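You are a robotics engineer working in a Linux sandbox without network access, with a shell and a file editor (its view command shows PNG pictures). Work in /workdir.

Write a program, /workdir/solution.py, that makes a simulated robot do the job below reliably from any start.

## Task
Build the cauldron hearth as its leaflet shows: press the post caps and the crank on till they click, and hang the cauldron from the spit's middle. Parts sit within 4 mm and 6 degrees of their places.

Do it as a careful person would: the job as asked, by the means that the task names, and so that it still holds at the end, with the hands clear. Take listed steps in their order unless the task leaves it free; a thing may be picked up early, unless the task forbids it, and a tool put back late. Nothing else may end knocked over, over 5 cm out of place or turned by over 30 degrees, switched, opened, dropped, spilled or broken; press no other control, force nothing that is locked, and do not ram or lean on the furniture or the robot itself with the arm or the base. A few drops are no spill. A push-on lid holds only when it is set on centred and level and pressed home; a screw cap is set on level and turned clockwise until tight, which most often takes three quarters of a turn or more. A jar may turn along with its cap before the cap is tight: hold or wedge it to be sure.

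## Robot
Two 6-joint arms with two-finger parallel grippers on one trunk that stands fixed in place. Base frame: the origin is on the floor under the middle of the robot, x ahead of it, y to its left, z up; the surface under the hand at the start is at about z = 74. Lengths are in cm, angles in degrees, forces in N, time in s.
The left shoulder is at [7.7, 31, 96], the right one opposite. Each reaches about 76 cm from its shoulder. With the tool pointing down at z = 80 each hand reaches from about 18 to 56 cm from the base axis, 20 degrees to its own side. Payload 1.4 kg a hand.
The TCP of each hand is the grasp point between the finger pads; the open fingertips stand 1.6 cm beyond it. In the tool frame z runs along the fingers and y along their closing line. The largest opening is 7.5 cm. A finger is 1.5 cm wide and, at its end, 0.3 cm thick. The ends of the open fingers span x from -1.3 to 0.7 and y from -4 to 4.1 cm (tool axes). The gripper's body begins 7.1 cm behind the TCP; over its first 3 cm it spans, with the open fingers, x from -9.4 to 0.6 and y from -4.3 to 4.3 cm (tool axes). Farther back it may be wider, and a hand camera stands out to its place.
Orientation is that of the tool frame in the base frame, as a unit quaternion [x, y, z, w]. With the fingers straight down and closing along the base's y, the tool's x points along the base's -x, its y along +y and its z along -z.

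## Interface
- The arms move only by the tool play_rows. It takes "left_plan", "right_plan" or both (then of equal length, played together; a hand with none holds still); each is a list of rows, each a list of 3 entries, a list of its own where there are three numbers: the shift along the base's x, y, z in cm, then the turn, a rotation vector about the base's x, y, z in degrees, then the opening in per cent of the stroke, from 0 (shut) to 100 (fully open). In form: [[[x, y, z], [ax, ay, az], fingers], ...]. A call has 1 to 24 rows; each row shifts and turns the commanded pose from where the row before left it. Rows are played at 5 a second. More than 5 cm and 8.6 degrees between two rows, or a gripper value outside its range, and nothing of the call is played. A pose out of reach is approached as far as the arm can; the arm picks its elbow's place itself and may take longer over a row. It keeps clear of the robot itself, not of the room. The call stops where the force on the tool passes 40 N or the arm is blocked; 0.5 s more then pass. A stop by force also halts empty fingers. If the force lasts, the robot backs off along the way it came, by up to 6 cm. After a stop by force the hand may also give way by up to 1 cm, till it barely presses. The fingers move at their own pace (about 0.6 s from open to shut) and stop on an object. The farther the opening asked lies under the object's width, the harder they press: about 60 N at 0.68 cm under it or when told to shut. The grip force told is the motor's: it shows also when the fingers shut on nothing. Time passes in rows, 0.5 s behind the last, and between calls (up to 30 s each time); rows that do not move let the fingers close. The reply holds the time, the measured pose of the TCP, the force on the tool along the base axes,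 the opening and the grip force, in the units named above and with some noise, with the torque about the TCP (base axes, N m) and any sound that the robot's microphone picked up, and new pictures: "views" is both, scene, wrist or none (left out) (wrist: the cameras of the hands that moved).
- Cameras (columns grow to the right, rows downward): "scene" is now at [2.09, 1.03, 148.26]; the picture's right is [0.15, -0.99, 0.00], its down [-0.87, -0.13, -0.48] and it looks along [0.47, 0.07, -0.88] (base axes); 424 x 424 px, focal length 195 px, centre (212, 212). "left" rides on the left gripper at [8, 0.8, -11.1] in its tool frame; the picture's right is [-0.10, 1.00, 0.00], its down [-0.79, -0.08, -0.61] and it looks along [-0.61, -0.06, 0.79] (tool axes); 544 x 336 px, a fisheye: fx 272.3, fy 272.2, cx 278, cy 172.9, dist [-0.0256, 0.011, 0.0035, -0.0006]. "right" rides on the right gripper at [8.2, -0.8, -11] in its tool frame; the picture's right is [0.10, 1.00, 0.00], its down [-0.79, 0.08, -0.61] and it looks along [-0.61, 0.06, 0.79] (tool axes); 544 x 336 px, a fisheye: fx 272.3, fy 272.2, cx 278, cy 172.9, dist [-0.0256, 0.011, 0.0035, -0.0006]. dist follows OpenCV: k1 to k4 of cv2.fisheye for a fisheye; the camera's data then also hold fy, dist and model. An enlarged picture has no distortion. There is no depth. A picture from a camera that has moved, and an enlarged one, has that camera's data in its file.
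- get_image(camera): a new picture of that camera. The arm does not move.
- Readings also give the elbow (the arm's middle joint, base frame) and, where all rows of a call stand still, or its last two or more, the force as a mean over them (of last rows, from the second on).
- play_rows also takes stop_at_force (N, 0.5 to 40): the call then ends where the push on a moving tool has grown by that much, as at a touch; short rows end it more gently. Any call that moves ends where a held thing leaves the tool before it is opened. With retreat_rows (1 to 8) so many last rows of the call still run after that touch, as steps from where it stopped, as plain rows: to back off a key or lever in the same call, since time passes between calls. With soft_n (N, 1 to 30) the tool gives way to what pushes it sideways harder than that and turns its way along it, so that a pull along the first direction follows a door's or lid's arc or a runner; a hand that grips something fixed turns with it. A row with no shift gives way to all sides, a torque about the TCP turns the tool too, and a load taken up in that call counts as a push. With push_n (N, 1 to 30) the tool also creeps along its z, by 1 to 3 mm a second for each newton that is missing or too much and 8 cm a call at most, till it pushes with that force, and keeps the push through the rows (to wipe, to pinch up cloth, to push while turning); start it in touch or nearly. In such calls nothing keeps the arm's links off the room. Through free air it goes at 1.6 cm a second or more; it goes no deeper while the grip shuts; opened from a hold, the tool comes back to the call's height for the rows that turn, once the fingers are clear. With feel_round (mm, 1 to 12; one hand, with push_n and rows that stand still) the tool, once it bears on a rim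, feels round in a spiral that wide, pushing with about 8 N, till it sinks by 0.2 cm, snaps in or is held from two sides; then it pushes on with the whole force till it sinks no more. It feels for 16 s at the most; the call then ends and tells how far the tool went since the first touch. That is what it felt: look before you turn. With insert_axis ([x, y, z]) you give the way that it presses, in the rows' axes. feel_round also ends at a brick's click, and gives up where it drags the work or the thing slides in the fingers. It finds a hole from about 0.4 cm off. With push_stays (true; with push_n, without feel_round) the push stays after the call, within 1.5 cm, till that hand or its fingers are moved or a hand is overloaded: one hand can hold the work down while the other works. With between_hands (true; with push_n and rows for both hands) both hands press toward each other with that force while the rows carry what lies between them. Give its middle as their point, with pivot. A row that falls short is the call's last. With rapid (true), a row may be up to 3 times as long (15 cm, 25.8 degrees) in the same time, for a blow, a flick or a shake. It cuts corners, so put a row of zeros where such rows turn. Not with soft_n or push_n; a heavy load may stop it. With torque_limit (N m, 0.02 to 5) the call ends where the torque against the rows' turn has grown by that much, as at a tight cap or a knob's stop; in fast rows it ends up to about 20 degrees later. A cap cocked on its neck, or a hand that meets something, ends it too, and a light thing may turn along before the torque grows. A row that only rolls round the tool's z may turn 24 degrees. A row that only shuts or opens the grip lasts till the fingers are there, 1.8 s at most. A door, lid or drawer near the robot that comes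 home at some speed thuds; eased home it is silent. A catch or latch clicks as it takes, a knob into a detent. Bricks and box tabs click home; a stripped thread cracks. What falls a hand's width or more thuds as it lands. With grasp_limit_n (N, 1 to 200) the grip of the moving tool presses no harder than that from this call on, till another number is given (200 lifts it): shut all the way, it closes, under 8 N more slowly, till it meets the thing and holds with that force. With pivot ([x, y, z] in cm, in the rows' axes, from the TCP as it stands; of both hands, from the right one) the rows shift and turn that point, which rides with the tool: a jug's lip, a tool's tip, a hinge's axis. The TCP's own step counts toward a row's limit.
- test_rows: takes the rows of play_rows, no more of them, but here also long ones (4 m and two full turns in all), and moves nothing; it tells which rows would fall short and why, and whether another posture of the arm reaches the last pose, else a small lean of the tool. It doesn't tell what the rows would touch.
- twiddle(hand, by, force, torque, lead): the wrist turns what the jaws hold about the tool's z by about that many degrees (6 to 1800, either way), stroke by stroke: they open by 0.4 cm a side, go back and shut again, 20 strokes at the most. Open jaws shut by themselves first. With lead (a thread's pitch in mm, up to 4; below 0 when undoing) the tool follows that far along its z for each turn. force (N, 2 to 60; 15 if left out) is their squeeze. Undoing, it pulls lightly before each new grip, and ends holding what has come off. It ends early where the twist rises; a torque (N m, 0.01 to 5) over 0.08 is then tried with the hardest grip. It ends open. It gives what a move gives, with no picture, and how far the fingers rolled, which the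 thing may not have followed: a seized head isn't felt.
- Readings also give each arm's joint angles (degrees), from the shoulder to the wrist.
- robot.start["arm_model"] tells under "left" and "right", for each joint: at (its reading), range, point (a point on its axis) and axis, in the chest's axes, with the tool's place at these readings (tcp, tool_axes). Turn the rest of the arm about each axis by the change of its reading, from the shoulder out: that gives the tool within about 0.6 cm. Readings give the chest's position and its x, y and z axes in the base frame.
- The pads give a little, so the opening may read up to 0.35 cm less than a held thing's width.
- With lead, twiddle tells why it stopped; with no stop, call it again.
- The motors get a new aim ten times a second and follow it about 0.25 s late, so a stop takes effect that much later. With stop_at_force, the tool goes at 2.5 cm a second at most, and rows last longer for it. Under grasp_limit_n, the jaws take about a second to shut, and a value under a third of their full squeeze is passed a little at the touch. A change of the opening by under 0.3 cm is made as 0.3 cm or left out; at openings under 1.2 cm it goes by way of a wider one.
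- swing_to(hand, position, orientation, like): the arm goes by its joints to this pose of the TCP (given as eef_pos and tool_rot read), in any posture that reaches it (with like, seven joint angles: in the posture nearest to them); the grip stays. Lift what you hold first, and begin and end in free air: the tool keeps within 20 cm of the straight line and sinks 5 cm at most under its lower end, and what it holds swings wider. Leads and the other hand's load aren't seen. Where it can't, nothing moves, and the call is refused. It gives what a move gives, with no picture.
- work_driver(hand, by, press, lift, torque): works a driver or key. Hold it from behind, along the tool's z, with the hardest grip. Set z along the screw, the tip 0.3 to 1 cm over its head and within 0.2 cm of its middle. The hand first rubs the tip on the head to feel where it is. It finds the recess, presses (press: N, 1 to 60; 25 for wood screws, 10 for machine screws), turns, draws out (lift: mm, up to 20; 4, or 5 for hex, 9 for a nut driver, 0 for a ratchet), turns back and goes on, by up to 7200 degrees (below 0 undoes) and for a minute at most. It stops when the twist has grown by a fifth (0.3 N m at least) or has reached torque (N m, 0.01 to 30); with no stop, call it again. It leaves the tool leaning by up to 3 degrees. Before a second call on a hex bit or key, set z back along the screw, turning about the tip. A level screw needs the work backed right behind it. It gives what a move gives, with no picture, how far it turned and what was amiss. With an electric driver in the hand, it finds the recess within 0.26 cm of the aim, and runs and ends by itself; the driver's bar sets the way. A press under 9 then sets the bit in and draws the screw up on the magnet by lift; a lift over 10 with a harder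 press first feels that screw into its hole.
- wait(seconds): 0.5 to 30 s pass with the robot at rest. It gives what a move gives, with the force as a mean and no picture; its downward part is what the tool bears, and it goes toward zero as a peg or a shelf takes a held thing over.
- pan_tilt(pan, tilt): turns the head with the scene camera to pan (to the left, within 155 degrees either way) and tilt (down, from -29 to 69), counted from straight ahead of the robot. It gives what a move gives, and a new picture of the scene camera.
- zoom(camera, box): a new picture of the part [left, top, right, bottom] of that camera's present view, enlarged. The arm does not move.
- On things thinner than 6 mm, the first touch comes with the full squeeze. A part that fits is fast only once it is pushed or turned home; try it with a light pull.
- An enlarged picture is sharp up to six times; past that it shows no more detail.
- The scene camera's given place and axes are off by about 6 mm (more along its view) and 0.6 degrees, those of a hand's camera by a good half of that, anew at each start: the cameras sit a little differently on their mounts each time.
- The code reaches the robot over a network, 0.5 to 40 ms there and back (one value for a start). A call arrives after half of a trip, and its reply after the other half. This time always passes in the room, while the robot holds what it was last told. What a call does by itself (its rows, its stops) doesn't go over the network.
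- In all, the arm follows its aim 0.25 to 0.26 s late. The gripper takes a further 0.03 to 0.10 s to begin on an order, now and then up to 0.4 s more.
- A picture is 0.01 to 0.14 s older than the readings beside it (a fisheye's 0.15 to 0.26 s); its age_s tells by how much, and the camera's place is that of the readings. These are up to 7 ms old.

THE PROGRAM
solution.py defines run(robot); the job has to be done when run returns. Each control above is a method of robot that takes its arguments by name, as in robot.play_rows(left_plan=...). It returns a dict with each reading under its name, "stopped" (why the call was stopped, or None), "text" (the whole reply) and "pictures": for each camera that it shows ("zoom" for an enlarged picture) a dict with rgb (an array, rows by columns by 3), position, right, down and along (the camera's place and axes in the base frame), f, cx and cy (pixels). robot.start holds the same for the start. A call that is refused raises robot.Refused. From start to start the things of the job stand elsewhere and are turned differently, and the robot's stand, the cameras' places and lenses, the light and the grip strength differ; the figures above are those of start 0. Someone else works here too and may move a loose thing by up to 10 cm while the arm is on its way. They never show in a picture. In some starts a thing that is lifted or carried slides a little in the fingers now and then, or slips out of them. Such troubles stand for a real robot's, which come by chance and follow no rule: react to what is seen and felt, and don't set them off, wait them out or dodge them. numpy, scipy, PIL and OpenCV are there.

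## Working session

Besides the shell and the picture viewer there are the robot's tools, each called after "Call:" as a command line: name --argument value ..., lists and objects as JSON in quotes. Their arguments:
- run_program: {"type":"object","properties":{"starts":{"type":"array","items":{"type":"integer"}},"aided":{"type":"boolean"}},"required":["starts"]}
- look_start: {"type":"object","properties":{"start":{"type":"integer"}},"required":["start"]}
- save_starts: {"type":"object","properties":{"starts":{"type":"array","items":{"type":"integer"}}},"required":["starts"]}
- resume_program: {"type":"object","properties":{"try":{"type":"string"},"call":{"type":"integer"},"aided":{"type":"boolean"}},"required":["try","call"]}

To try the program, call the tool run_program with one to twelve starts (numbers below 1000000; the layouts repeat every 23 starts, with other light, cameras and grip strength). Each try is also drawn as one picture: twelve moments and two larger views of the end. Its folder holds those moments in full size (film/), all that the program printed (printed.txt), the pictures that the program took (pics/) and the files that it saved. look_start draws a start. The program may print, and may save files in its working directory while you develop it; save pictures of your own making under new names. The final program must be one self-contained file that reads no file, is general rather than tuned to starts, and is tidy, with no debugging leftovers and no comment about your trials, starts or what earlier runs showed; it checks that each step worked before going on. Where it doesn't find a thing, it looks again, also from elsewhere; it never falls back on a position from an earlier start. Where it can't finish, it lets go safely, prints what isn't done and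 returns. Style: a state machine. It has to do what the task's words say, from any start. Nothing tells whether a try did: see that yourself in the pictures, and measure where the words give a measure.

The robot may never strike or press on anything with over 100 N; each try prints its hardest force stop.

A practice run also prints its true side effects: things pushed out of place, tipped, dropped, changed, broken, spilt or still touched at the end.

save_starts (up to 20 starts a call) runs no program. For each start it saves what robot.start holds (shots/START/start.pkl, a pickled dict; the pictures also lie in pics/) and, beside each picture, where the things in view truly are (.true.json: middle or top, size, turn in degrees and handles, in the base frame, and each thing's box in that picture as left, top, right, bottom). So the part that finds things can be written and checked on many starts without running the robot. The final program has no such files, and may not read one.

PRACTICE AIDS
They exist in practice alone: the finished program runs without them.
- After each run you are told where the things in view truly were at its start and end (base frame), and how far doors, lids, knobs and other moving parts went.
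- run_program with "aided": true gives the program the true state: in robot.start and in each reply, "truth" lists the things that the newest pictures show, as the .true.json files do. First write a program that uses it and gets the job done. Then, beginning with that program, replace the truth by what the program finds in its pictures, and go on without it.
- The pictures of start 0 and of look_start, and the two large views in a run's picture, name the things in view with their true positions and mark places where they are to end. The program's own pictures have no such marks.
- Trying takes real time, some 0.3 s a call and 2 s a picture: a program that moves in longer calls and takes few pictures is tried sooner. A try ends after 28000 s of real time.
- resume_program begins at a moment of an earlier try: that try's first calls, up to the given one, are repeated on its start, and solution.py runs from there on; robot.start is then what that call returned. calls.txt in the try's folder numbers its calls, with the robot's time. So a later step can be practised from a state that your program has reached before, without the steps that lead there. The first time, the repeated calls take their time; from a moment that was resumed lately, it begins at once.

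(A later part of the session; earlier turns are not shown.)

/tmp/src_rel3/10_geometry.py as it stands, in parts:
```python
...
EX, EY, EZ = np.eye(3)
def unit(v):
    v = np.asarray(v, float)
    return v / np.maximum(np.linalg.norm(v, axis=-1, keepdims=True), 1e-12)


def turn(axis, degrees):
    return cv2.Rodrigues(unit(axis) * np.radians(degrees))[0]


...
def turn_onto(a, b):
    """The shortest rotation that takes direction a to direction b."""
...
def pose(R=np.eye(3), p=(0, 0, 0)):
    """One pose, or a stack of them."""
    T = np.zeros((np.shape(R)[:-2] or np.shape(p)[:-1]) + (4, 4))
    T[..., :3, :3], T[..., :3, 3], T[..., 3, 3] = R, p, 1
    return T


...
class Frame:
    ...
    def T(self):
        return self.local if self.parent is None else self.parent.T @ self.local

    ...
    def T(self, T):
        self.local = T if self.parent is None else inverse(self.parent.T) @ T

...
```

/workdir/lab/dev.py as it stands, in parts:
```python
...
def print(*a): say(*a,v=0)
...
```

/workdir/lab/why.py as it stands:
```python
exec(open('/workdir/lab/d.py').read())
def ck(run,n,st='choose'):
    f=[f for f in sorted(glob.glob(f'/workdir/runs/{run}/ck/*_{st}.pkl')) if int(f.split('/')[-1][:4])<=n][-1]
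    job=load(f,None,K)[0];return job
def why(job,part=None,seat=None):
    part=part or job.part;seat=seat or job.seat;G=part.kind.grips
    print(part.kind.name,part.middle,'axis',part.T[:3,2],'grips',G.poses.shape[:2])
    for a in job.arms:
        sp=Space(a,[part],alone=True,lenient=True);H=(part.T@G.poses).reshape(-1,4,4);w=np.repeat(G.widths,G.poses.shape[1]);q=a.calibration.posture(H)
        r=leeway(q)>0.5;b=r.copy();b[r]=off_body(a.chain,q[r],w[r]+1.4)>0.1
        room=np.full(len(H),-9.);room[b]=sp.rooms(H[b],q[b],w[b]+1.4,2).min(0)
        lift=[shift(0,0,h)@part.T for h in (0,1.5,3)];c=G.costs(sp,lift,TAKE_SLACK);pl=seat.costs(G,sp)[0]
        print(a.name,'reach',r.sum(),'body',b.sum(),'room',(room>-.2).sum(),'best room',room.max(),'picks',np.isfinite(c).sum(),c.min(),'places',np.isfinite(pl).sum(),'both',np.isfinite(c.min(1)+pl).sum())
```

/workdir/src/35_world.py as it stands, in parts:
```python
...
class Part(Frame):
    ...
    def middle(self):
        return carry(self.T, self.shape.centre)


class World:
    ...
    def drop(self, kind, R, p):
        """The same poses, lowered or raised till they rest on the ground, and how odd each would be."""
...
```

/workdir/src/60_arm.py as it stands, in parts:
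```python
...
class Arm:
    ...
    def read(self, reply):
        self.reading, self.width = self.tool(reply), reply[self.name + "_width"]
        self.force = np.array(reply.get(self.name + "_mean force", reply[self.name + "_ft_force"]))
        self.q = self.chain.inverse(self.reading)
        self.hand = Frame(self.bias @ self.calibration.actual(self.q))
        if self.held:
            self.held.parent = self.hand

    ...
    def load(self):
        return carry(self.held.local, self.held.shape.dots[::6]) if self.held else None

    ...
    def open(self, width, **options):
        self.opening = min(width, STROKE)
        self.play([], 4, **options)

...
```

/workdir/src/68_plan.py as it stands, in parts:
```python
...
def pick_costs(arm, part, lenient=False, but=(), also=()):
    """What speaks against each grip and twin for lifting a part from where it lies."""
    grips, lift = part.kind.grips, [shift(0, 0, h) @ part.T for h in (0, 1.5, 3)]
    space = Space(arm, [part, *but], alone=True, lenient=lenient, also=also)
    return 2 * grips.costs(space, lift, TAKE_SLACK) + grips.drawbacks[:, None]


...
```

```bash
cd /workdir && cat src/50_space.py src/45_hand.py && sed -n 1,162p src/40_kinematics.py
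```

```text
# ---------------------------------------------------------------- keeping clear

# The robot's base and chest, each as the x and z that it reaches to.
BODY, SHOULDER_RADIUS = ((16.5, 86.0), (7.0, 100.0)), 7.0
SPHERE = directions(20)


def ball_dots(centres, radii):
    return (centres[:, None] + radii[:, None, None] * SPHERE).reshape(-1, 3)


def body_distance(chain, points):
    x, y, z = np.moveaxis(points - chain.foot, -1, 0)
    distance = np.linalg.norm([x, y, np.maximum(z, 0)], axis=0) - SHOULDER_RADIUS
    for corner in BODY:
        distance = np.minimum(distance, np.linalg.norm(np.maximum(points[..., ::2] - corner, 0), axis=-1))
    return distance


def off_body(chain, q, opening):
    """How far the robot, by its own readings, has the hand and the wrist from its body in a stack of postures."""
    links, sizes = arm_balls(chain, q)
    centres = np.concatenate([hand_centres(chain.forward(q), opening), links[:, :-3]], 1)
    return (body_distance(chain, centres) - np.r_[BALLS[:, 3], sizes[:-3]]).min(1)


def clearance(tree, centres, radii, limit):
    """How far the nearest ball of each row keeps from the tree's points, up to a limit."""
    room = np.full(len(centres), limit, float)
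    for group in (radii < 0.8, radii >= 0.8):
        if group.any() and len(centres):
            distance = tree.query(centres[:, group], distance_upper_bound=limit + radii[group].max())[0]
            room = np.minimum(room, (distance - radii[group]).min(1))
    return room


class Space:
    """The room that the table, the things on it, the robot's body and the other arm leave to one arm.

    A plan keeps a reserve of room and reach, which a lenient space gives up."""

    def __init__(self, arm, but=(), alone=False, floor=0.0, lenient=False, also=()):
        self.arm, self.world, self.floor, self.lenient = arm, arm.world, floor, lenient
        dots = [carry(b.T, b.shape.dots) for b in [*arm.world.things(), *also] if b not in but and b is not arm.held]
        self.tree = cKDTree(np.vstack(dots if alone else dots + [arm.other.dots()]))

    def rooms(self, T, q, opening, limit, load=None):
        """How far the hand, the forearm and a load (points in the tool frame) keep from the ground,
        and how far from the things, in a stack of postures."""
        links, sizes = arm_balls(self.arm.chain, q)
        centres, radii = np.concatenate([hand_centres(T, opening), links], 1), np.r_[BALLS[:, 3], sizes]
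        if load is not None:
            centres, radii = np.concatenate([centres, carry(T, load)], 1), np.r_[radii, np.full(len(load), 0.1)]
        ground, things = (centres[..., 2] - self.world.level(centres) - radii).min(1), np.zeros(len(T))
        things[ground > -0.4] = clearance(self.tree, centres[ground > -0.4], radii, limit)
        return np.minimum([ground - self.floor, things], limit)

    def cost(self, T, opening, need, load=None):
        """What speaks against each of a stack of hand poses; infinite if out of reach or tighter than need."""
        q = self.arm.calibration.posture(T)
        spare = leeway(q)
        least_spare, least_room, least_off = (0.5, -0.25, 0.1) if self.lenient else (4, 0, 0.6)
        live = spare > least_spare
        opening = np.broadcast_to(opening, len(T))
        live[live] = off_body(self.arm.chain, q[live], opening[live]) > least_off
        room = self.rooms(T[live], q[live], opening[live], need + 1.2, load).min(0) - need
        cost = np.full(len(T), np.inf)
        cost[live] = 4 * np.exp(-np.maximum(room, 0) / 0.3) + 4 * np.exp(-spare[live] / 7)
        cost[live] += np.where(room < least_room, np.inf, 0)
        return cost

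    def screened(self, eyes, point, skip):
        """Whether something stands in the line from each eye to a point, its last few centimetres aside."""
        to = eyes - point
        steps = np.linspace(skip, np.linalg.norm(to, axis=1), 16).T
        lines = point + unit(to)[:, None] * steps[..., None]
        return (clearance(self.tree, lines, np.zeros(16), 0.9) < 0.8) | (body_distance(self.arm.chain, lines).min(1) < 1.5)

    def route(self, goal, margin):
        """Postures, one for each row, that lead from the present one to the goal; None if there are none."""
        arm, calibration, rng = self.arm, self.arm.calibration, self.world.rng
        load, opening = arm.load(), arm.width
        ends = np.array([arm.q, goal])
        places = calibration.actual(ends)
        tight = self.rooms(places, ends, opening, margin, load)[:, None]
        least_off = min(off_body(arm.chain, ends, opening).min() - 0.1, 0.5)

        def spare(q):
            T = calibration.actual(q)
            away = np.linalg.norm(T[:, None, :3, 3] - places[:, :3, 3], axis=2)
            rooms = self.rooms(T, q, opening, margin + 1.5, load)
            needs = np.minimum((tight - 0.1 - 0.2 * np.abs(tight) + 0.15 * away).min(2), margin)
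            return np.minimum((rooms - needs).min(0), off_body(arm.chain, q, opening) - least_off), rooms.min(0), T

        def leg(a, b):
            return np.linspace(a, b, int(np.abs(b - a).max() / 1.2) + 3)

        nodes = ends
        if spare(leg(*ends))[0].min() < 0:
            T = calibration.actual(np.linspace(*ends, 5))
            moves = [(back, up, pull) for back in (0, 3, 7) for up in (0, 4, 9, 16, 23) for pull in (0, 8)]
            vias = [shift(-pull, 0, up) @ U @ shift(0, 0, -back) for U in T for back, up, pull in moves]
            vias += [nudge(vias[i], rng.normal(0, (5, 5, 4, 0.4, 0.4, 0.4))) for i in rng.integers(len(vias), size=60)]
            q = calibration.posture(np.array(vias))
            q = q[leeway(q) > 1]
            q = q[np.abs(q[:, None] - ends).max(2).min(1) > 1]
            nodes = np.vstack([ends, q[spare(q)[0] > 0.2]])
        marks = np.c_[nodes / 4, calibration.actual(nodes)[:, :3, 3]]
        length, tried = np.linalg.norm(marks[:, None] - marks, axis=2) + 2, set()
        while len(tried) < 500:
            before = dijkstra(length, indices=1, return_predecessors=True)[1]
            if before[0] < 0:
                return None
            path = [0]
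            while path[-1] != 1:
                path.append(before[path[-1]])
            for a, b in zip(path, path[1:]):
                if (a, b) not in tried:
                    tried.add((a, b))
                    if spare(leg(nodes[a], nodes[b]))[0].min() < 0:
                        length[a, b] = length[b, a] = 0
                        length[[a, b]] *= 1.02
                        length[:, [a, b]] *= 1.02
                        break
            else:
                return np.vstack([self.pace(q, *spare(q)[1:]) for q in map(leg, nodes[path], nodes[path[1:]])])
        return None

    @staticmethod
    def pace(q, room, T):
        """Thin a straight leg out to rows, the shorter the less room there is; it ends with a row at rest."""
        shifts = np.linalg.norm(np.diff(T[:, :3, 3], axis=0), axis=1)
        turns = np.degrees(Rotation.from_matrix(T[1:, :3, :3] @ T[:-1, :3, :3].swapaxes(1, 2)).magnitude())
        turns = np.maximum(turns, np.abs(np.diff(q, axis=0)).max(1))
        time = np.r_[0, np.cumsum(np.maximum(shifts, turns / 2) / np.clip(room[1:], 1.0, 3.2))]
        at = np.interp(np.linspace(0, time[-1], int(time[-1]) + 2), time, np.linspace(0, 1, len(q)))
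        return q[0] + np.outer(np.r_[at[1:], 1], q[-1] - q[0])


# ---------------------------------------------------------------- the shape of the hand

STROKE = 7.5
# Sections of a finger in the tool frame: z, the x of its slanted back, its thickness.
FINGER = np.array([(1.6, -0.5, 0.3), (-0.9, -3.0, 0.7), (-3.1, -5.2, 1.7), (-4.7, -7.5, 2.5), (-5.3, -9.6, 2.6),
                   (-6.4, -9.6, 2.6)])
FINGER_FRONT = 0.65


def finger_shape(side):
    rows = [[(x, side * y, z) for x in (FINGER_FRONT, back) for y in (0, thick)] for z, back, thick in FINGER]
    return Shape([Solid(np.array(a + b), "black") for a, b in zip(rows, rows[1:])])


def palm_shape():
    return Shape([box((-9.4, 0.9), (-4.4, 4.4), (-8.8, -6.4), "black"),
                  rod((-4.4, 0, -8.8), (-4.4, 0, -19), 3.2, "black", 8), rod((0, 0, -10), (7, 0, -13), 1.0, "black", 6)])


def hand_balls():
    """Balls that fill the shut hand: x, y, z, radius, and the share of the opening by which each moves."""
    balls, z = [], FINGER[0, 0] - 0.15
    while z > FINGER[-1, 0]:
        back, thick = (np.interp(-z, -FINGER[:, 0], FINGER[:, k]) for k in (1, 2))
        r = thick / 2
        pitch = max(0.4, 1.3 * r)
        balls += [(x, side * r, z, r, side / 2) for side in (1, -1)
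                  for x in np.linspace(back + r, FINGER_FRONT - r, int((FINGER_FRONT - back) / pitch) + 1)]
        z -= pitch
    balls += [(x, y, -7.6, 1.6, 0) for x in np.linspace(-8.4, -0.4, 5) for y in np.linspace(-3.4, 3.4, 4)]
    balls += [(-4.4, 0, z, 3.3, 0) for z in (-10.5, -13, -15.5)] + [(-8.3, 0, -10, 2.2, 0)]
    balls += [(8.6, y, -11.9, 2.0, 0) for y in (-0.8, 0.8)] + [(x, 0, -10 - x / 3, 1.6, 0) for x in (1, 3.5, 6)]
    return np.array(balls)


BALLS = hand_balls()
PIECES = finger_shape(1), finger_shape(-1), palm_shape()


def hand_centres(T, opening):
    """Where the hand's balls lie in a stack of poses, each with its own opening."""
    return carry(T, BALLS[:, :3]) + (BALLS[:, 4] * np.reshape(opening, (-1, 1)))[..., None] * T[:, None, :3, 1]


def arm_balls(chain, q):
    """Centres and radii of balls that cover the wrist and the forearm in a stack of postures."""
    points, axes, _ = chain.links(q)
    elbow, knuckle, wrist = points[:, 2], points[:, 3], points[:, 4]
    centres = [wrist + k * axes[:, 4] for k in (-7, -3.5, 0, 3.5, 7)]
    centres += [(wrist + knuckle) / 2] + [knuckle + t * (elbow - knuckle) for t in (0, 0.2, 0.4, 0.6)]
    return np.stack(centres, 1), np.array([3.8] * 5 + [5.5] * 5)


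# ---------------------------------------------------------------- kinematics

DOWN = np.diag([-1.0, 1.0, -1.0])
WRIST = np.array([-4.4, 0.0, -16.63])
UPPER_ARM, FOREARM, WRIST_LINK = 26.4, np.array([24.5, 0.0, 6.0]), 7.4
JOINT_AXES = np.array([EZ, EY, EY, EY, EX, EZ])
CROSS = np.cross(np.eye(3), JOINT_AXES[:, None])
SQUARE = np.array([0.0, 0.0, 90.0, 90.0, 90.0, 0.0])
LOWEST = np.array([-148.0, -88.0, 2.0, -88.0, 2.0, -118.0])
HIGHEST = np.array([173.0, 118.0, 175.0, 88.0, 178.0, 118.0])
# How far (degrees) each joint trails its command by friction, and for each N m of load.
DRAG = np.array([0.12, 0.3, 0.06, 0.08, 0.14, 0.12])
GIVE = np.degrees(1 / np.array([80, 80, 80, 11, 11, 10]))
# The arm counts as blocked when its command leads by more than this (cm at the tool, degrees at a joint).
LONGEST_LEAD = 10.8, 14.0


def aim(yaw=0.0, pitch=0.0, roll=0.0):
    """A tool that points down, pitched away from the robot and turned about the vertical."""
    return turn(EZ, yaw) @ turn(EY, -pitch) @ turn(EX, roll) @ DOWN


class Chain:
    """Forward and inverse kinematics of one arm; side is 1 for the left one, -1 for the right."""

    def __init__(self, side):
        self.foot = np.array([6.0, 30.0 * side, 96.0])
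        self.sense = np.array([-side, 1, 1, 1, side, side], float)

    def links(self, q):
        """A point on each joint's axis, the axes, and the pose of the TCP; for one posture or a stack."""
        a = np.radians((q - SQUARE) * self.sense)[..., None, None] * np.ones((3, 3))
        turns = np.eye(3) + np.sin(a) * CROSS + (1 - np.cos(a)) * (CROSS @ CROSS)
        R, p = np.eye(3), self.foot
        points, axes = np.zeros((2,) + q.shape + (3,))
        for k, step in enumerate((2 * EX, UPPER_ARM * EZ, FOREARM, -WRIST_LINK * EZ, 0 * EZ, -DOWN @ WRIST)):
            points[..., k, :], axes[..., k, :] = p, R @ JOINT_AXES[k] * self.sense[k]
            R = R @ turns[..., k, :, :]
            p = p + R @ step
        return points, axes, pose(R @ DOWN, p)

    def forward(self, q):
        return self.links(q)[2]

    def torques(self, q, point, force):
        """The joints' torques (N m) with which the hand bears with a force at a point."""
        points, axes, _ = self.links(q)
        return np.cross(axes, point - points) @ force / 100

    def strength(self, q, point, way):
        """The force with which the hand can bear along a way before its command leads too far."""
        lead = GIVE * self.torques(q, point, way)
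        cm = np.linalg.norm((self.forward(q + lead) - self.forward(q))[..., :3, 3], axis=-1)
        return np.minimum(LONGEST_LEAD[0] / cm, LONGEST_LEAD[1] / np.abs(lead).max(-1))

    def inverse(self, T):
        """Joint angles for a pose or a stack of poses; not a number where well out of reach."""
        R = T[..., :3, :3]
        w = T[..., :3, 3] + R @ WRIST - self.foot
        swing = np.arctan2(w[..., 1], w[..., 0])
        c, s = np.cos(swing)[..., None], np.sin(swing)[..., None]
        M = R @ DOWN
        out, side, up = c * M[..., 0, :] + s * M[..., 1, :], c * M[..., 1, :] - s * M[..., 0, :], M[..., 2, :]
        pitch = np.arctan2(out[..., 2], up[..., 2])
        lean = np.arcsin(np.clip(-side[..., 2], -1, 1))
        roll = np.arctan2(side[..., 0], side[..., 1])
        x = np.hypot(w[..., 0], w[..., 1]) - 2 + WRIST_LINK * np.sin(pitch)
        z = w[..., 2] + WRIST_LINK * np.cos(pitch)
        lower = np.linalg.norm(FOREARM)
        cosine = (x * x + z * z - UPPER_ARM ** 2 - lower ** 2) / (2 * UPPER_ARM * lower)
        bend = np.arccos(np.where(np.abs(cosine) < 1.08, np.clip(cosine, -1, 0.99), np.nan))
        shoulder = np.arctan2(x, z) - np.arctan2(lower * np.sin(bend), UPPER_ARM + lower * np.cos(bend))
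        elbow = bend - np.arctan2(FOREARM[0], FOREARM[2])
        a = np.stack([swing, shoulder, elbow, pitch - shoulder - elbow, lean, roll], -1)
        q = SQUARE + self.sense * np.degrees(a)
        q[..., 3] = (q[..., 3] + 180) % 360 - 180
        return q


def leeway(q):
    """How far (degrees) a posture keeps from the joints' ends and from a stretched elbow."""
    room = np.minimum(q - LOWEST, HIGHEST - q)
    room[..., 2] = np.minimum(room[..., 2], (q[..., 2] - 27) / 3)
    return np.nan_to_num(room.min(-1), nan=-99.0)


class Calibration:
    """What lies between an arm's readings and its actual pose, learnt from its camera's views of the slab.

    The unknowns: joint offsets (6), sag under the hand's weight (6), the foot's place and tilt (6)
    and the camera's seat on the hand (6)."""

    PLAY = np.radians([0.13, 0.08, 0.08, 0.14, 0.14, 0.14])

    def __init__(self, chain, mount):
        self.chain, self.seat = chain, mount
        self.x, self.views = np.zeros(24), []
        self.prior = block_diag(np.diag(np.radians([1.5, 1.5, 1.5, 3, 3, 4]) ** 2),
                                np.diag(np.radians([0.01, 0.2, 0.2, 0.4, 0.4, 0.3]) ** 2),
                                spread(0.8, (0.15, 0.15, 0.01)), spread(0.3, 0.4))
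        self.covariance = self.prior.copy()

    @property
    def mount(self):
        return nudge(self.seat, self.x[18:])

    def loads(self, q):
        points, axes, T = self.chain.links(q)
        lever = np.cross(carry(T, [(-3, 0, -8)]) - points, -EZ)
        return (lever * axes).sum(-1) / (10, 30, 30, 10, 10, 10)

    def errors(self, q):
        return np.degrees(self.x[:6] + self.x[6:12] * self.loads(q))

    def stand(self):
        foot = shift(self.chain.foot)
        return nudge(foot, self.x[12:18]) @ inverse(foot)

    def actual(self, q):
        return self.stand() @ self.chain.forward(q + self.errors(q))

    def posture(self, T):
        """The readings at which the hand truly has this pose."""
        q = self.chain.inverse(inverse(self.stand()) @ T)
        return q - self.errors(q - np.degrees(self.x[:6]))

    def jacobian(self, q, point):
        """How a frame at this point of the hand moves with each unknown, and the play's covariance."""
        points, axes, T = self.chain.links(q + self.errors(q))
        joints = np.c_[np.cross(axes, point - points), axes].T
        foot = np.eye(6)
        foot[:3, 3:] = np.cross(np.eye(3), point - self.chain.foot).T
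        play = (joints * self.PLAY ** 2) @ joints.T + spread(0.03, 0.04)
        return np.c_[joints, joints * self.loads(q), foot, np.kron(np.eye(2), T[:3, :3])], play

    def doubt(self, q):
        """Covariance of the hand's true pose in this posture."""
        J, play = self.jacobian(q, self.actual(q)[:3, 3])
        return J[:, :18] @ self.covariance[:18, :18] @ J[:, :18].T + play

    def novelty(self, q):
        """How much a view from this posture would teach."""
        J, play = self.jacobian(q, self.actual(q)[:3, 3])
        return np.linalg.slogdet(np.eye(6) + np.linalg.solve(play, J @ self.covariance @ J.T))[1]

    def learn(self, q, camera, covariance):
        """Take in one measured pose of the camera."""
        self.views.append((q, camera, covariance))
        for _ in range(3 if len(self.views) < 4 else 1):
            H = np.linalg.inv(self.prior)
            b = -H @ self.x
            for posture, seen, noise in self.views:
                J, play = self.jacobian(posture, seen[:3, 3])
                miss = twist(seen, self.actual(posture) @ self.mount)
                W = np.linalg.inv(noise + play)
                if len(self.views) > 4:
                    W = W / (1 + miss @ W @ miss / 25)
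                H, b = H + J.T @ W @ J, b + J.T @ W @ miss
            self.covariance = np.linalg.inv(H)
            self.x = self.x + self.covariance @ b
```

```bash
cd /workdir && ls runs/058_start222 runs/058_start222/film; cat runs/058_start222/printed.txt; wc -l runs/058_start222/calls.txt; ls runs/057_start199/ck | head -50 | tr '\n' ' '
```

```text
runs/058_start222:
calls.txt
film
film.png
pics
printed.txt
solution.py

runs/058_start222/film:
00_0s.png
01_35s.png
02_76s.png
03_117s.png
04_177s.png
05_250s.png
06_385s.png
07_530s.png
08_691s.png
09_807s.png
10_946s.png
11_1072s.png
setback: the cauldron has slipped from the fingers
setback: the fingers missed the cap
setback: no grip suits the cap
setback: no grip suits the cap
setback: no grip suits the cap
setback: no grip suits the cap
setback: no grip suits the cap
setback: no grip suits the cap
setback: no grip suits the cap
setback: no grip suits the cap
setback: no grip suits the cap
not done: cap, big gear, little gear, crank, cauldron
637 runs/058_start222/calls.txt
0053_inspect.pkl 0083_choose.pkl 0098_carry.pkl 0100_insert.pkl 0138_push.pkl 0145_choose.pkl 0155_carry.pkl 0157_insert.pkl 0173_push.pkl 0181_choose.pkl 0191_carry.pkl 0193_insert.pkl 0202_push.pkl 0212_choose.pkl 0223_carry.pkl 0225_insert.pkl 0237_push.pkl 0245_choose.pkl 0257_carry.pkl 0259_insert.pkl 0270_push.pkl 0277_choose.pkl 0287_carry.pkl 0289_insert.pkl 0301_push.pkl 0308_choose.pkl 0319_carry.pkl 0321_insert.pkl 0333_push.pkl 0340_choose.pkl 0352_carry.pkl 0355_insert.pkl 0369_push.pkl 0377_choose.pkl 0387_carry.pkl 0389_insert.pkl 0403_push.pkl 0411_choose.pkl 0423_carry.pkl 0426_insert.pkl 0440_push.pkl 0448_choose.pkl 0460_carry.pkl 0462_insert.pkl 0471_push.pkl 0491_choose.pkl 0510_choose.pkl 0521_carry.pkl 0539_carry.pkl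 0541_insert.pkl 
```

View /workdir/runs/058_start222/film.png

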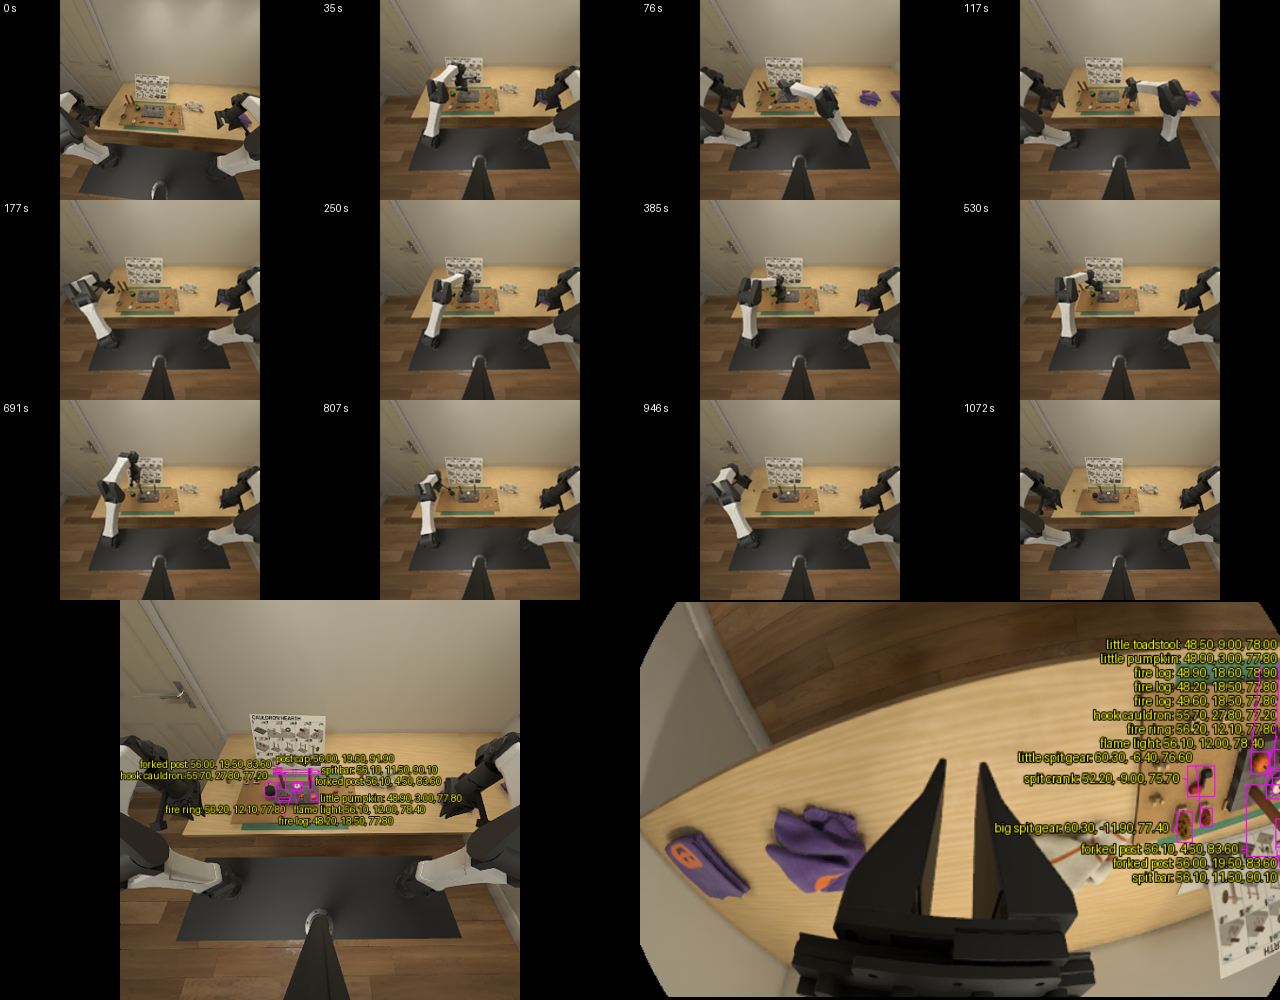

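```bash
cd /workdir && ls runs/057_start199/ck | tail -40 | tr '\n' ' '; cat > /tmp/a1.py <<'E'
exec(open('/workdir/lab/d.py').read())
job,_,_,_=load('/workdir/runs/057_start199/ck/0510_choose.pkl',None,K)
w=job.world
print(w.slab.T.round(2))
for p in w.parts: print(p.kind.name,p.middle.round(1),p.seat is not None)
E
python3 /tmp/a1.py
```

```text
0308_choose.pkl 0319_carry.pkl 0321_insert.pkl 0333_push.pkl 0340_choose.pkl 0352_carry.pkl 0355_insert.pkl 0369_push.pkl 0377_choose.pkl 0387_carry.pkl 0389_insert.pkl 0403_push.pkl 0411_choose.pkl 0423_carry.pkl 0426_insert.pkl 0440_push.pkl 0448_choose.pkl 0460_carry.pkl 0462_insert.pkl 0471_push.pkl 0491_choose.pkl 0510_choose.pkl 0521_carry.pkl 0539_carry.pkl 0541_insert.pkl 0554_push.pkl 0573_recover.pkl 0578_choose.pkl 0588_push.pkl 0606_choose.pkl 0618_carry.pkl 0621_insert.pkl 0630_push.pkl 0638_choose.pkl 0651_carry.pkl 0668_carry.pkl 0670_insert.pkl 0684_push.pkl 0691_choose.pkl 0702_carry.pkl 0 [[1. -0. 0. 54. ] [0. 1. 0. 12.06] [-0. -0. 1. 77.1] [0. 0. 0. 1. ]]
0 post [56.8 4.6 83.6] True
0 post [56.8 19.6 83.6] True
0 spit [56.8 11.7 90.1] True
0 crank [53. -8.9 75.7] False
0 big gear [61.1 -11.8 77.4] False
0 little gear [61.1 -6.3 76.6] False
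0 log [50.2 18.6 77.8] True
0 log [48.8 18.6 77.8] True
0 log [49.5 18.5 79.] True
0 cauldron [42.8 5.6 80.] False
0 pumpkin [49.6 3. 77.9] True
0 toadstool [49.3 9. 78.] True
0 cap [56.8 19.5 91.9] True
0 cap [61.8 48.1 74.8] False
0 flame [56.7 12.1 78.4] True
0 ring [56.8 12. 77.8] True
```

```bash
cd /workdir && cat lab/mc.py; cat > /tmp/a2.py <<'E'
exec(open('/workdir/lab/d.py').read())
job,_,_,_=load('/workdir/runs/057_start199/ck/0510_choose.pkl',None,K)
w=job.world
cap=[p for p in w.parts if p.kind.name=='cap' and not p.seat][0]
seat=[s for s in job.seats if not s.part][0]
print(cap.T.round(2),seat.kind.name)
L=job.arms[0]
for name,up in (('upright',EZ),('side y',EY),('side x',EX),('lean y',unit(np.array([0,1,-.68])))):
  for pos in ((63.3,53.6),(58,53.6),(67,53.6),(63.3,40)):
    row=[]
    for yaw in range(0,360,20):
        R=turn(EZ,yaw)@turn_onto(up,EZ)
        p=np.array([[*pos,0.]])-R@cap.shape.centre
        cap.T=pose(R,w.drop(cap.kind,R[None],p)[0][0])
        a=pick_costs(L,cap).min();b=pick_costs(L,cap,True).min()
        row.append('%4.0f'%a if np.isfinite(a) else ('%3.0fL'%b if np.isfinite(b) else '   -'))
    print(name.ljust(8),pos,''.join(row))
E
python3 /tmp/a2.py
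```

```text
exec(open('/workdir/lab/why.py').read())
import sys,time
job=ck('031_start47',105);w=job.world;rng=np.random.default_rng(1)
loose=[p for p in w.parts if p.kind.name in('cauldron','pumpkin','toadstool','cap','flame','ring')]
for p in loose: p.found=False
REG={'flame':(5,30),'ring':(28,48),'cauldron':(12,30),'pumpkin':(-30,-10),'toadstool':(-34,-12),'cap':(5,47)}
def scene(name,lying=0.15):
    part=[p for p in loose if p.kind.name==name][0];kind=part.kind
    for p in loose: p.found=False
    while True:
        w.slab.T=shift(rng.choice([43.3,48.3]),rng.choice([-3,2,7,12]),SLAB_TOP)
        spot=carry(w.slab.T,(rng.uniform(-21,15),rng.uniform(*REG[name]),0))
        up=kind.rests[0] if rng.random()>lying else kind.ups[rng.integers(len(kind.ups))]
        R=(turn(EZ,rng.uniform(0,360))@turn_onto(up,EZ))[None]
        p,odd=w.drop(kind,R,spot-R@kind.shape.centre);part.T=pose(R[0],p[0])
        lv=w.level(carry(part.T,kind.skin.points))
        if lv.max()>SLAB_TOP+BOARD_Z+.1: continue
        if Space(job.arms[0],[part],alone=True).tree.query(carry(part.T,kind.shape.dots))[0].min()>0.5: break
    part.found=True;return part,up
if __name__=='__main__' and len(sys.argv)>2:
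  for name in sys.argv[2:]:
    bad=[];t=time.time();N=int(sys.argv[1]);tight=0
    for i in range(N):
        part,up=scene(name);lift=[shift(0,0,h)@part.T for h in (0,1.5,3)]
        for len_ in (False,True):
            ok=any(np.isfinite(part.kind.grips.costs(Space(a,[part],alone=True,lenient=len_),lift,TAKE_SLACK).min()) for a in job.arms[::1 if part.local[1,3]>0 else -1])
            if ok: break
        tight+=ok and len_
        if not ok: bad.append('(%.0f,%.0f|%.0f,%.0f%s)'%(*carry(part.local,part.shape.centre)[:2],*w.slab.T[:2,3],'' if up[2]>.99 else ' L'))
    print(name,part.kind.grips.poses.shape[:2],'bad',len(bad),'tight',tight,'of',N,'%.1fs'%((time.time()-t)/N),' '.join(bad[:14]))
0 [[-0.98 0.12 0.18 61.61] [0.21 0.54 0.81 47.21] [0. 0.83 -0.55 75.37] [0. 0. 0. 1. ]] cap
0 upright (63.3, 53.6) 6 6 6 7 6 6 6 7 7 6 6 6 7 6 6 6 7 7
0 upright (58, 53.6) 6 6 6 6 6 6 6 6 6 6 6 6 6 6 6 6 6 6
0 upright (67, 53.6) 7 7 9 - 7 7 7 10L 9 7 7 9 - 7 7 7 10L 9
0 upright (63.3, 40) 6 7 5 5 6 6 6 3 5 6 8 4 5 6 6 6 3 5
0 side y (63.3, 53.6) - - - 7 6 6 6 6 8 - - - 8 6 6 6 6 9
0 side y (58, 53.6) 7 - - 6 5 5 5 5 6 7 - - 6 5 5 5 5 6
0 side y (67, 53.6) - - - - 7 6 7 9L - - - - - 7 6 6 11L -
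0 side y (63.3, 40) - - 3 4 5 5 5 7 12L - - 9 - 7 5 5 6 7
0 side x (63.3, 53.6) 3 3 4 5 - - - - 3 3 3 3 4 - - - - 4
0 side x (58, 53.6) 2 2 3 3 4 - - 4 3 2 2 3 3 4 - - 4 3
0 side x (67, 53.6) 4 3 6 - - - - - 5 3 3 5 12L - - - - 6
0 side x (63.3, 40) 4 6 3 3 9L - 6L 2 2 2 5 - 11L - - 8L 9 11
0 lean y (63.3, 53.6) - - - 8 5 5 5 5 7 - - - 8 6 5 5 5 7
0 lean y (58, 53.6) 7 - - 5 5 5 5 5 5 7 - - 5 5 5 5 5 5
0 lean y (67, 53.6) - - - - 7 6 6 7 - - - - - 8 6 6 7 -
0 lean y (63.3, 40) - - 3 4 5 5 5 - 12L - - 12 - 8L 6 5 5 7
```

```bash
cd /workdir && cat lab/why.py; ls shots; cat > /tmp/a3.py <<'E'
import json,glob
for n in range(23):
    T={}
    for f in glob.glob(f'/workdir/shots/{n}/pics/000_*.true.json'):
        for t in json.load(open(f))['things']:
            T[(t['name'],tuple(t.get('middle',t.get('top'))))]=t
    if n==0: print(list(T.values())[:3])
    s=[t for t in T.values() if 'slab' in t['name'] or 'base' in t['name']]
    print(n,' '.join('%s(%.0f,%.0f,%.1f)'%(k[0].split()[-1][:5],*k[1]) for k in T if any(x in k[0] for x in ('cap','flame','ring','pump','toad','hook','slab','crank'))))
E
python3 /tmp/a3.py
```

```text
exec(open('/workdir/lab/d.py').read())
def ck(run,n,st='choose'):
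    f=[f for f in sorted(glob.glob(f'/workdir/runs/{run}/ck/*_{st}.pkl')) if int(f.split('/')[-1][:4])<=n][-1]
    job=load(f,None,K)[0];return job
def why(job,part=None,seat=None):
    part=part or job.part;seat=seat or job.seat;G=part.kind.grips
    print(part.kind.name,part.middle,'axis',part.T[:3,2],'grips',G.poses.shape[:2])
    for a in job.arms:
        sp=Space(a,[part],alone=True,lenient=True);H=(part.T@G.poses).reshape(-1,4,4);w=np.repeat(G.widths,G.poses.shape[1]);q=a.calibration.posture(H)
        r=leeway(q)>0.5;b=r.copy();b[r]=off_body(a.chain,q[r],w[r]+1.4)>0.1
        room=np.full(len(H),-9.);room[b]=sp.rooms(H[b],q[b],w[b]+1.4,2).min(0)
        lift=[shift(0,0,h)@part.T for h in (0,1.5,3)];c=G.costs(sp,lift,TAKE_SLACK);pl=seat.costs(G,sp)[0]
        print(a.name,'reach',r.sum(),'body',b.sum(),'room',(room>-.2).sum(),'best room',room.max(),'picks',np.isfinite(c).sum(),c.min(),'places',np.isfinite(pl).sum(),'both',np.isfinite(c.min(1)+pl).sum())
0
1
10
11
2
3
4
5
6
7
8
9Traceback (most recent call last):
  File "/tmp/a3.py", line 6, in <module>
    T[(t['name'],tuple(t.get('middle',t.get('top'))))]=t
                 ~~~~~^^^^^^^^^^^^^^^^^^^^^^^^^^^^^^
TypeError: 'NoneType' object is not iterable
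```

```bash
cd /workdir && cat src/35_world.py | sed -n 1,140p
```

```text
# ---------------------------------------------------------------- what stands on the table

SLAB_TOP, RELIEF_CELL = 77.1, 0.1
KEY_HEIGHTS = {"brew": 2.3, "black": 0.0}
BRICK_STEPS = ((0, 1.5), (0, 3), (2.2, 0), (2.2, 1.5), (2.2, -1.5), (4.4, 0))
SURE_OF_SLAB = 0.88
LEAFLET_SIZE, LEAFLET_LEAN = (42.0, 30.5), 27.0


def varied(worth, ways, n):
    """The n best, counting against each the better ones that lie the same way up."""
    order = np.argsort(-worth)
    way = ways[order]
    rank = np.array([(way[:i] == w).sum() for i, w in enumerate(way)])
    return order[np.argsort(0.02 * rank - worth[order])[:n]]


def relief(blocks):
    """A map of heights round the slab, with some upright blocks on the table."""
    steps = np.arange(-36 + RELIEF_CELL / 2, 36, RELIEF_CELL)
    heights = np.full((len(steps), len(steps)), TABLE_Z)
    for block in blocks:
        low, high = block.points.min(0), block.points.max(0)
        inside = np.ix_(*[(steps > low[k]) & (steps < high[k]) for k in (0, 1)])
        heights[inside] = np.maximum(heights[inside], high[2])
    return heights


class Part(Frame):
    """A part of the kit; its parent is the slab, or the hand that holds it. origin is where it last lay."""

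    def __init__(self, kind, parent, local=None):
        super().__init__(pose() if local is None else local, parent, kind.shape, 0.05)
        self.kind, self.seat, self.backing, self.origin = kind, None, 0.0, self.local
        self.found = self.sure = local is not None
        self.doubt = spread((0.3, 0.3, 0.05), (0.5, 0.5 if kind.name == "post" else 4, 3))

    @property
    def middle(self):
        return carry(self.T, self.shape.centre)


class World:
    """The slab, the things fixed around it and the parts."""

    def __init__(self, kinds):
        self.kinds, self.rng, self.tones = kinds, np.random.default_rng(0), {}
        self.clicked = False
        self.slab = slab = Frame(shift(45, 0, SLAB_TOP), shape=slab_shape())
        self.holders = [Frame(pose(), slab, shape, 0.1) for shape in holder_shapes()]
        self.relief = relief([box(*BOARD_EDGES, (TABLE_Z, BOARD_Z), "board"), slab.shape.solids[0]]
                             + [holder.shape.solids[0] for holder in self.holders])
        width, height = LEAFLET_SIZE
        self.leaflet = Frame(pose(turn(EY, LEAFLET_LEAN), (16, 0, TABLE_Z)), slab,
                             Shape([box((0, 0.4), (-width / 2, width / 2), (0, height), "paper")]), 0.3)
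        racked = [("post", np.eye(3), (7.8, 30, BOARD_Z)), ("post", turn(EZ, 90), (7.8, 24.2, BOARD_Z)),
                  ("spit", turn(EY, 90), (-3, -30, -0.6)), ("crank", ALONG_Y, (-2.5, -19, -1.4)),
                  ("big gear", ALONG_Y, (7, -23.9, 0.3)), ("little gear", ALONG_Y, (7, -18.4, -0.45))]
        racked += [("log", turn(EZ, 12 * k) @ ALONG_Y, (-13.8, 9.5 * k, -1.5)) for k in (1, 0, -1)]
        self.parts = [Part(kinds[name], slab, pose(R, p)) for name, R, p in racked]
        self.parts += [Part(kinds[name], slab)
                       for name in ("cauldron", "pumpkin", "toadstool", "cap", "cap", "flame", "ring")]

    def things(self, but=None):
        """All that may hide something or be in the way, the robot aside."""
        return [self.slab, self.leaflet] + self.holders + [p for p in self.parts if p.found and p is not but]

    def headroom(self):
        """How high the parts may stand whose places aren't known."""
        return max([p.kind.height for p in self.parts if not p.found], default=0.0)

    def level(self, points):
        """Height of the table, the board, the slab or a holder under these points."""
        cells = (carry(inverse(self.slab.T), points)[..., :2] / RELIEF_CELL + len(self.relief) / 2).astype(int)
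        cells = np.clip(cells, 0, len(self.relief) - 1)
        return SLAB_TOP + self.relief[cells[..., 0], cells[..., 1]]

    def on_table(self, points):
        x, y, _ = np.moveaxis(carry(inverse(self.slab.T), points), -1, 0)
        behind = carry(inverse(self.leaflet.T), points)
        screened = (behind[..., 0] > -0.5) & (np.abs(behind[..., 1]) < LEAFLET_SIZE[0] / 2 + 3)
        return (x > TABLE_FRONT - 0.5) & (x < 30) & (np.abs(y) < 56) & ~screened

    def balance(self, view, usual):
        """The tone that the board has in this view, judged from all the bare ground in it."""
        pixels = np.stack(np.meshgrid(*[np.linspace(8, n - 8, 22) for n in view.size]), -1).reshape(-1, 2)
        pixels = pixels[view.rays(pixels)[:, 2] < -0.15]
        tones = []
        for colour, z in (("slab", 0), ("board", BOARD_Z), ("table", TABLE_Z)) if len(pixels) else ():
            points = view.at_height(pixels, SLAB_TOP + z + 0.1)
            x, y, _ = carry(inverse(self.slab.T), points).T
            use = (np.abs(self.level(points) - SLAB_TOP - z) < 0.1) & self.on_table(points)
            use &= (colour != "table") | (np.abs(y) > 33) | (x > 15)
            use[use] = ~view.hidden(points[use], self.things())
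            if use.any():
                tones += list(view.sample(pixels[use]) - PALETTE[colour][0])
        tones = np.reshape(tones, (-1, 3))
        if usual is not None:
            tones = tones[np.abs(tones - usual)[:, 1:].max(1) < 0.15]
        if len(tones) < 25:
            return usual
        return np.float32([np.percentile(tones[:, 0], 65), *np.median(tones[:, 1:], axis=0)])

    def colours(self, view, part=None):
        if view.balance is None:
            view.balance = self.balance(view, self.tones.get(view.source))
            self.tones.setdefault(view.source, view.balance)
        return Colours(view, self.things(part)[1:], self.slab)

    def agreement(self, part, view):
        """How well, from -1 to 1, a view has the part's colours where it is thought to be."""
        area, whole = self.colours(view, part).score(part.kind.skin, part.T[None, :3, :3], part.T[None, :3, 3])
        return float(area[0] / whole[0])

    def find_slab(self, view):
        """Lay the slab on the dark grey oblong that its edges and joints fit best."""
        steps = np.arange(-80, 81) / 2
        grid = np.stack(np.meshgrid(steps, steps, [0.0], indexing="ij"), -1)[:, :, 0]
        guesses, given = [], view.camera.T
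        for yaw in range(-30, 31, 6):
            points = carry(pose(turn(EZ, yaw), (45, 0, SLAB_TOP)), grid)
            warmth = view.sample(view.project(points)).sum(2)
            contrast = cv2.blur(warmth, (61, 43)) - cv2.blur(warmth, (49, 31))
            contrast[np.hypot(grid[..., 0], grid[..., 1]) > 25] = -9
            best = np.unravel_index(contrast.argmax(), contrast.shape)
            guesses.append((-contrast[best], yaw, points[best]))
        for _, yaw, point in sorted(guesses, key=lambda g: g[0])[:5]:
            self.slab.T, view.camera.T = pose(turn(EZ, yaw), point), given
            free = [Free(self.slab, spread((2, 2, 0.001), (0.001, 0.001, 5))), Free(view.camera, spread(0.6, 0.2))]
            for reach in (27, 9):
                edges = [Edges(view, self.slab, [])]
                take_shift(edges, best_shift(edges, reach), free[0])
            if fit([(view, self.slab)], free, [], (10, 8, 6, 4, 3, 2), 700)[0].support() > 0.6:
                return True
        return False

    def find_camera(self, view, far_off):
        """The support, pose and covariance of the camera that has this view of the slab.

        The joints look alike a brick farther on, so a camera that may be far off is tried there too."""
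```

```bash
cd /workdir && cat > /tmp/a3.py <<'E'
import json,glob
for n in range(23):
    T={}
    for f in glob.glob(f'/workdir/shots/{n}/pics/000_*.true.json'):
        for t in json.load(open(f))['things']:
            p=t.get('middle') or t.get('top')
            if p: T[(t['name'],tuple(p))]=t
    if not T: continue
    if n==0: print([k[0] for k in T]);print(list(T.values())[:2])
    print(n,' '.join('%s(%.0f,%.0f,%.1f)'%(k[0].split()[-1][:5],*k[1]) for k in sorted(T) if any(x in k[0] for x in ('cap','flame','ring','pump','toad','hook','slab','crank'))))
E
python3 /tmp/a3.py
```

```text
(no output)
```

Call:
save_starts --starts '[12,13,14,15,16,17,18,19,20,21,22]'

```text
shots/12: start.pkl, pics/000_scene.true.json, pics/000_right.true.json, pics/000_left.true.json
shots/13: start.pkl, pics/000_scene.true.json, pics/000_right.true.json, pics/000_left.true.json
shots/14: start.pkl, pics/000_scene.true.json, pics/000_right.true.json, pics/000_left.true.json
shots/15: start.pkl, pics/000_scene.true.json, pics/000_right.true.json, pics/000_left.true.json
shots/16: start.pkl, pics/000_scene.true.json, pics/000_right.true.json, pics/000_left.true.json
shots/17: start.pkl, pics/000_scene.true.json, pics/000_right.true.json, pics/000_left.true.json
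shots/18: start.pkl, pics/000_scene.true.json, pics/000_right.true.json, pics/000_left.true.json
shots/19: start.pkl, pics/000_scene.true.json, pics/000_right.true.json, pics/000_left.true.json
shots/20: start.pkl, pics/000_scene.true.json, pics/000_right.true.json, pics/000_left.true.json
shots/21: start.pkl, pics/000_scene.true.json, pics/000_right.true.json, pics/000_left.true.json
shots/22: start.pkl, pics/000_scene.true.json, pics/000_right.true.json, pics/000_left.true.json
```

```bash
cd /workdir && python3 -c "
import json
d=json.load(open('shots/15/pics/000_scene.true.json'))
print(d.keys());print(d['things'][:3]);print([t['name'] for t in d['things']])"
```

```text
dict_keys(['time_s', 'things'])
[{'name': 'flame light', 'centre': [39.2, 29.9, 76.8], 'size': [3.5, 3.5, 3.8], 'yaw': -166.0, 'tilt': 0, 'foot_top_z': [74.9, 78.7], 'box': [146, 256, 155, 266]}, {'name': 'fire ring', 'centre': [44.4, 43.0, 75.6], 'size': [5.9, 5.9, 1.4], 'yaw': 83.0, 'tilt': 0, 'foot_top_z': [74.9, 76.2], 'box': [118, 241, 133, 253]}, {'name': 'forked post', 'centre': [61.1, 42.0, 83.0], 'size': [1.2, 2.0, 16.2], 'yaw': -90.0, 'tilt': 0, 'foot_top_z': [74.9, 91.1], 'box': [131, 193, 144, 219]}]
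['flame light', 'fire ring', 'forked post', 'forked post', 'spit bar', 'big spit gear', 'little spit gear', 'hook cauldron', 'fire log', 'fire log', 'fire log', 'little pumpkin', 'little toadstool', 'post cap', 'post cap', 'spit crank']
```

```bash
cd /workdir && cat > /tmp/a3.py <<'E'
import json,glob
import numpy as np
for n in range(23):
    T={}
    for f in glob.glob(f'/workdir/shots/{n}/pics/000_*.true.json'):
        for t in json.load(open(f))['things']:
            T[(t['name'],tuple(t['centre']))]=t
    g=[k[1] for k in T if k[0]=='big spit gear'][0]; S=np.array(g[:2])-(7,-23.9)
    print(n,S.round(0),' '.join('%s(%.0f,%.0f|%d)'%(k[0].split()[-1][:4],k[1][0]-S[0],k[1][1]-S[1],T[k]['tilt']) for k in sorted(T) if any(x in k[0] for x in ('cap','flame','ring','pump','toad','hook','slab','crank'))))
E
python3 /tmp/a3.py
```

```text
0 [48.  2.] ring(7,42|0) ligh(-9,16|0) caul(2,19|0) pump(-14,-24|0) toad(14,-31|91) cap(-16,32|0) cap(13,25|28) cran(-1,-21|90)
1 [48. -3.] ring(-7,44|0) ligh(13,26|25) caul(-6,27|0) pump(-17,17|0) toad(-8,-16|0) cap(-19,23|25) cap(-10,34|25) cran(-1,-21|90)
2 [48.  7.] ring(16,34|0) ligh(-15,16|0) caul(-8,20|0) pump(-16,-18|0) toad(-8,-25|0) cap(-21,23|124) cap(-6,29|0) cran(-1,-21|90)
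3 [43. 12.] ring(-13,33|0) ligh(11,9|0) caul(-14,17|0) pump(-13,-22|0) toad(-4,-26|0) cap(11,38|0) cap(11,26|0) cran(-1,-21|90)
4 [43.  7.] ring(10,39|0) ligh(-14,21|0) caul(1,21|0) pump(-17,-24|0) toad(-9,-24|0) cap(-8,16|0) cap(-6,44|0) cran(-1,-21|90)
5 [43. -3.] ring(-1,38|0) ligh(-17,26|0) caul(4,17|0) pump(-18,-21|0) toad(-11,-17|0) cap(-8,16|0) cap(6,40|0) cran(-1,-21|90)
6 [43.  2.] ring(-0,45|0) ligh(-19,15|21) caul(9,18|0) pump(-17,-23|0) toad(-19,-16|0) cap(-20,32|0) cap(-17,3|0) cran(-1,-21|90)
7 [43.  2.] ring(-6,43|0) ligh(-8,21|0) slab(0,0|0) caul(7,18|0) pump(-19,-7|0) toad(-9,-19|0) cap(-13,20|0) cran(-1,-21|90)
8 [43. -3.] ring(-4,32|0) ligh(-18,24|0) caul(7,18|0) pump(-22,-19|122) toad(-14,-26|0) cap(-10,16|0) cap(-7,39|0) cran(-1,-21|90)
9 [48.  7.] ring(14,39|0) ligh(-1,26|0) caul(0,18|0) pump(-16,-18|0) toad(-16,-23|0) cap(-17,30|0) cap(-10,16|0) cran(-1,-21|90)
10 [43. -3.] ring(-4,35|10) ligh(-1,24|0) caul(7,18|0) pump(-10,-23|0) toad(11,-29|0) cap(-12,43|0) cap(13,10|29) cran(-1,-21|90)
11 [48. -3.] ring(5,39|0) ligh(-15,25|0) caul(7,18|0) pump(-8,-18|0) toad(-20,-27|77) cap(-10,18|0) cap(14,32|23) cran(-1,-21|90)
12 [43.  2.] ring(-6,42|0) ligh(-5,22|0) caul(7,18|0) pump(-11,-18|0) toad(-9,-24|0) cap(13,10|24) cap(14,35|0) cran(-1,-21|90)
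13 [53. 12.] ring(-4,42|0) ligh(-12,17|0) caul(2,19|0) pump(-10,-26|0) toad(-19,-3|0) cap(-19,30|24) cap(12,27|0) cran(-1,-21|90)
14 [53.  7.] ring(-12,40|0) ligh(-8,16|0) caul(7,18|0) pump(-2,-16|0) toad(-8,-22|0) cap(-8,24|0) cap(12,39|0) cran(-1,-21|90)
15 [53. 12.] ring(-9,31|0) ligh(-14,18|0) caul(2,18|0) pump(-9,-18|0) toad(-16,-24|0) cap(-9,18|0) cap(8,36|124) cran(-1,-21|90)
16 [48. -3.] ring(-2,40|0) ligh(-10,19|0) caul(-7,24|0) pump(-7,-19|0) toad(-10,-26|0) cap(-16,38|0) cap(11,-0|0) cran(-1,-21|90)
17 [43. -8.] ring(0,35|10) ligh(11,11|0) caul(7,18|0) pump(-19,-13|0) toad(-8,-19|0) cap(-19,12|27) cap(11,38|0) cran(-1,-21|90)
18 [53.  7.] ring(-2,39|0) ligh(-20,-1|21) caul(7,18|0) pump(-19,-7|0) toad(-19,-24|0) cap(-14,31|0) cap(-0,21|0) cran(-1,-21|90)
19 [53. -8.] ring(-5,31|0) ligh(-4,17|0) caul(7,18|0) pump(-18,-19|0) toad(-16,-26|0) cap(-18,19|0) cap(3,42|0) cran(-1,-21|90)
20 [48.  2.] ring(-9,31|0) ligh(-12,23|0) caul(11,17|0) pump(11,-0|0) toad(-10,-18|0) cap(-17,36|124) cap(-13,18|0) cran(-1,-21|90)
21 [38. -3.] ring(-1,40|0) ligh(-2,24|0) caul(-2,16|0) pump(-8,-24|0) toad(13,-30|0) cap(-17,41|0) cap(-16,18|0) cran(-1,-21|90)
22 [43.  2.] ring(10,41|0) ligh(-1,16|0) caul(-4,25|0) pump(-19,-19|0) toad(12,-7|0) cap(-9,18|0) cap(16,28|0) cran(-1,-21|90)
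```

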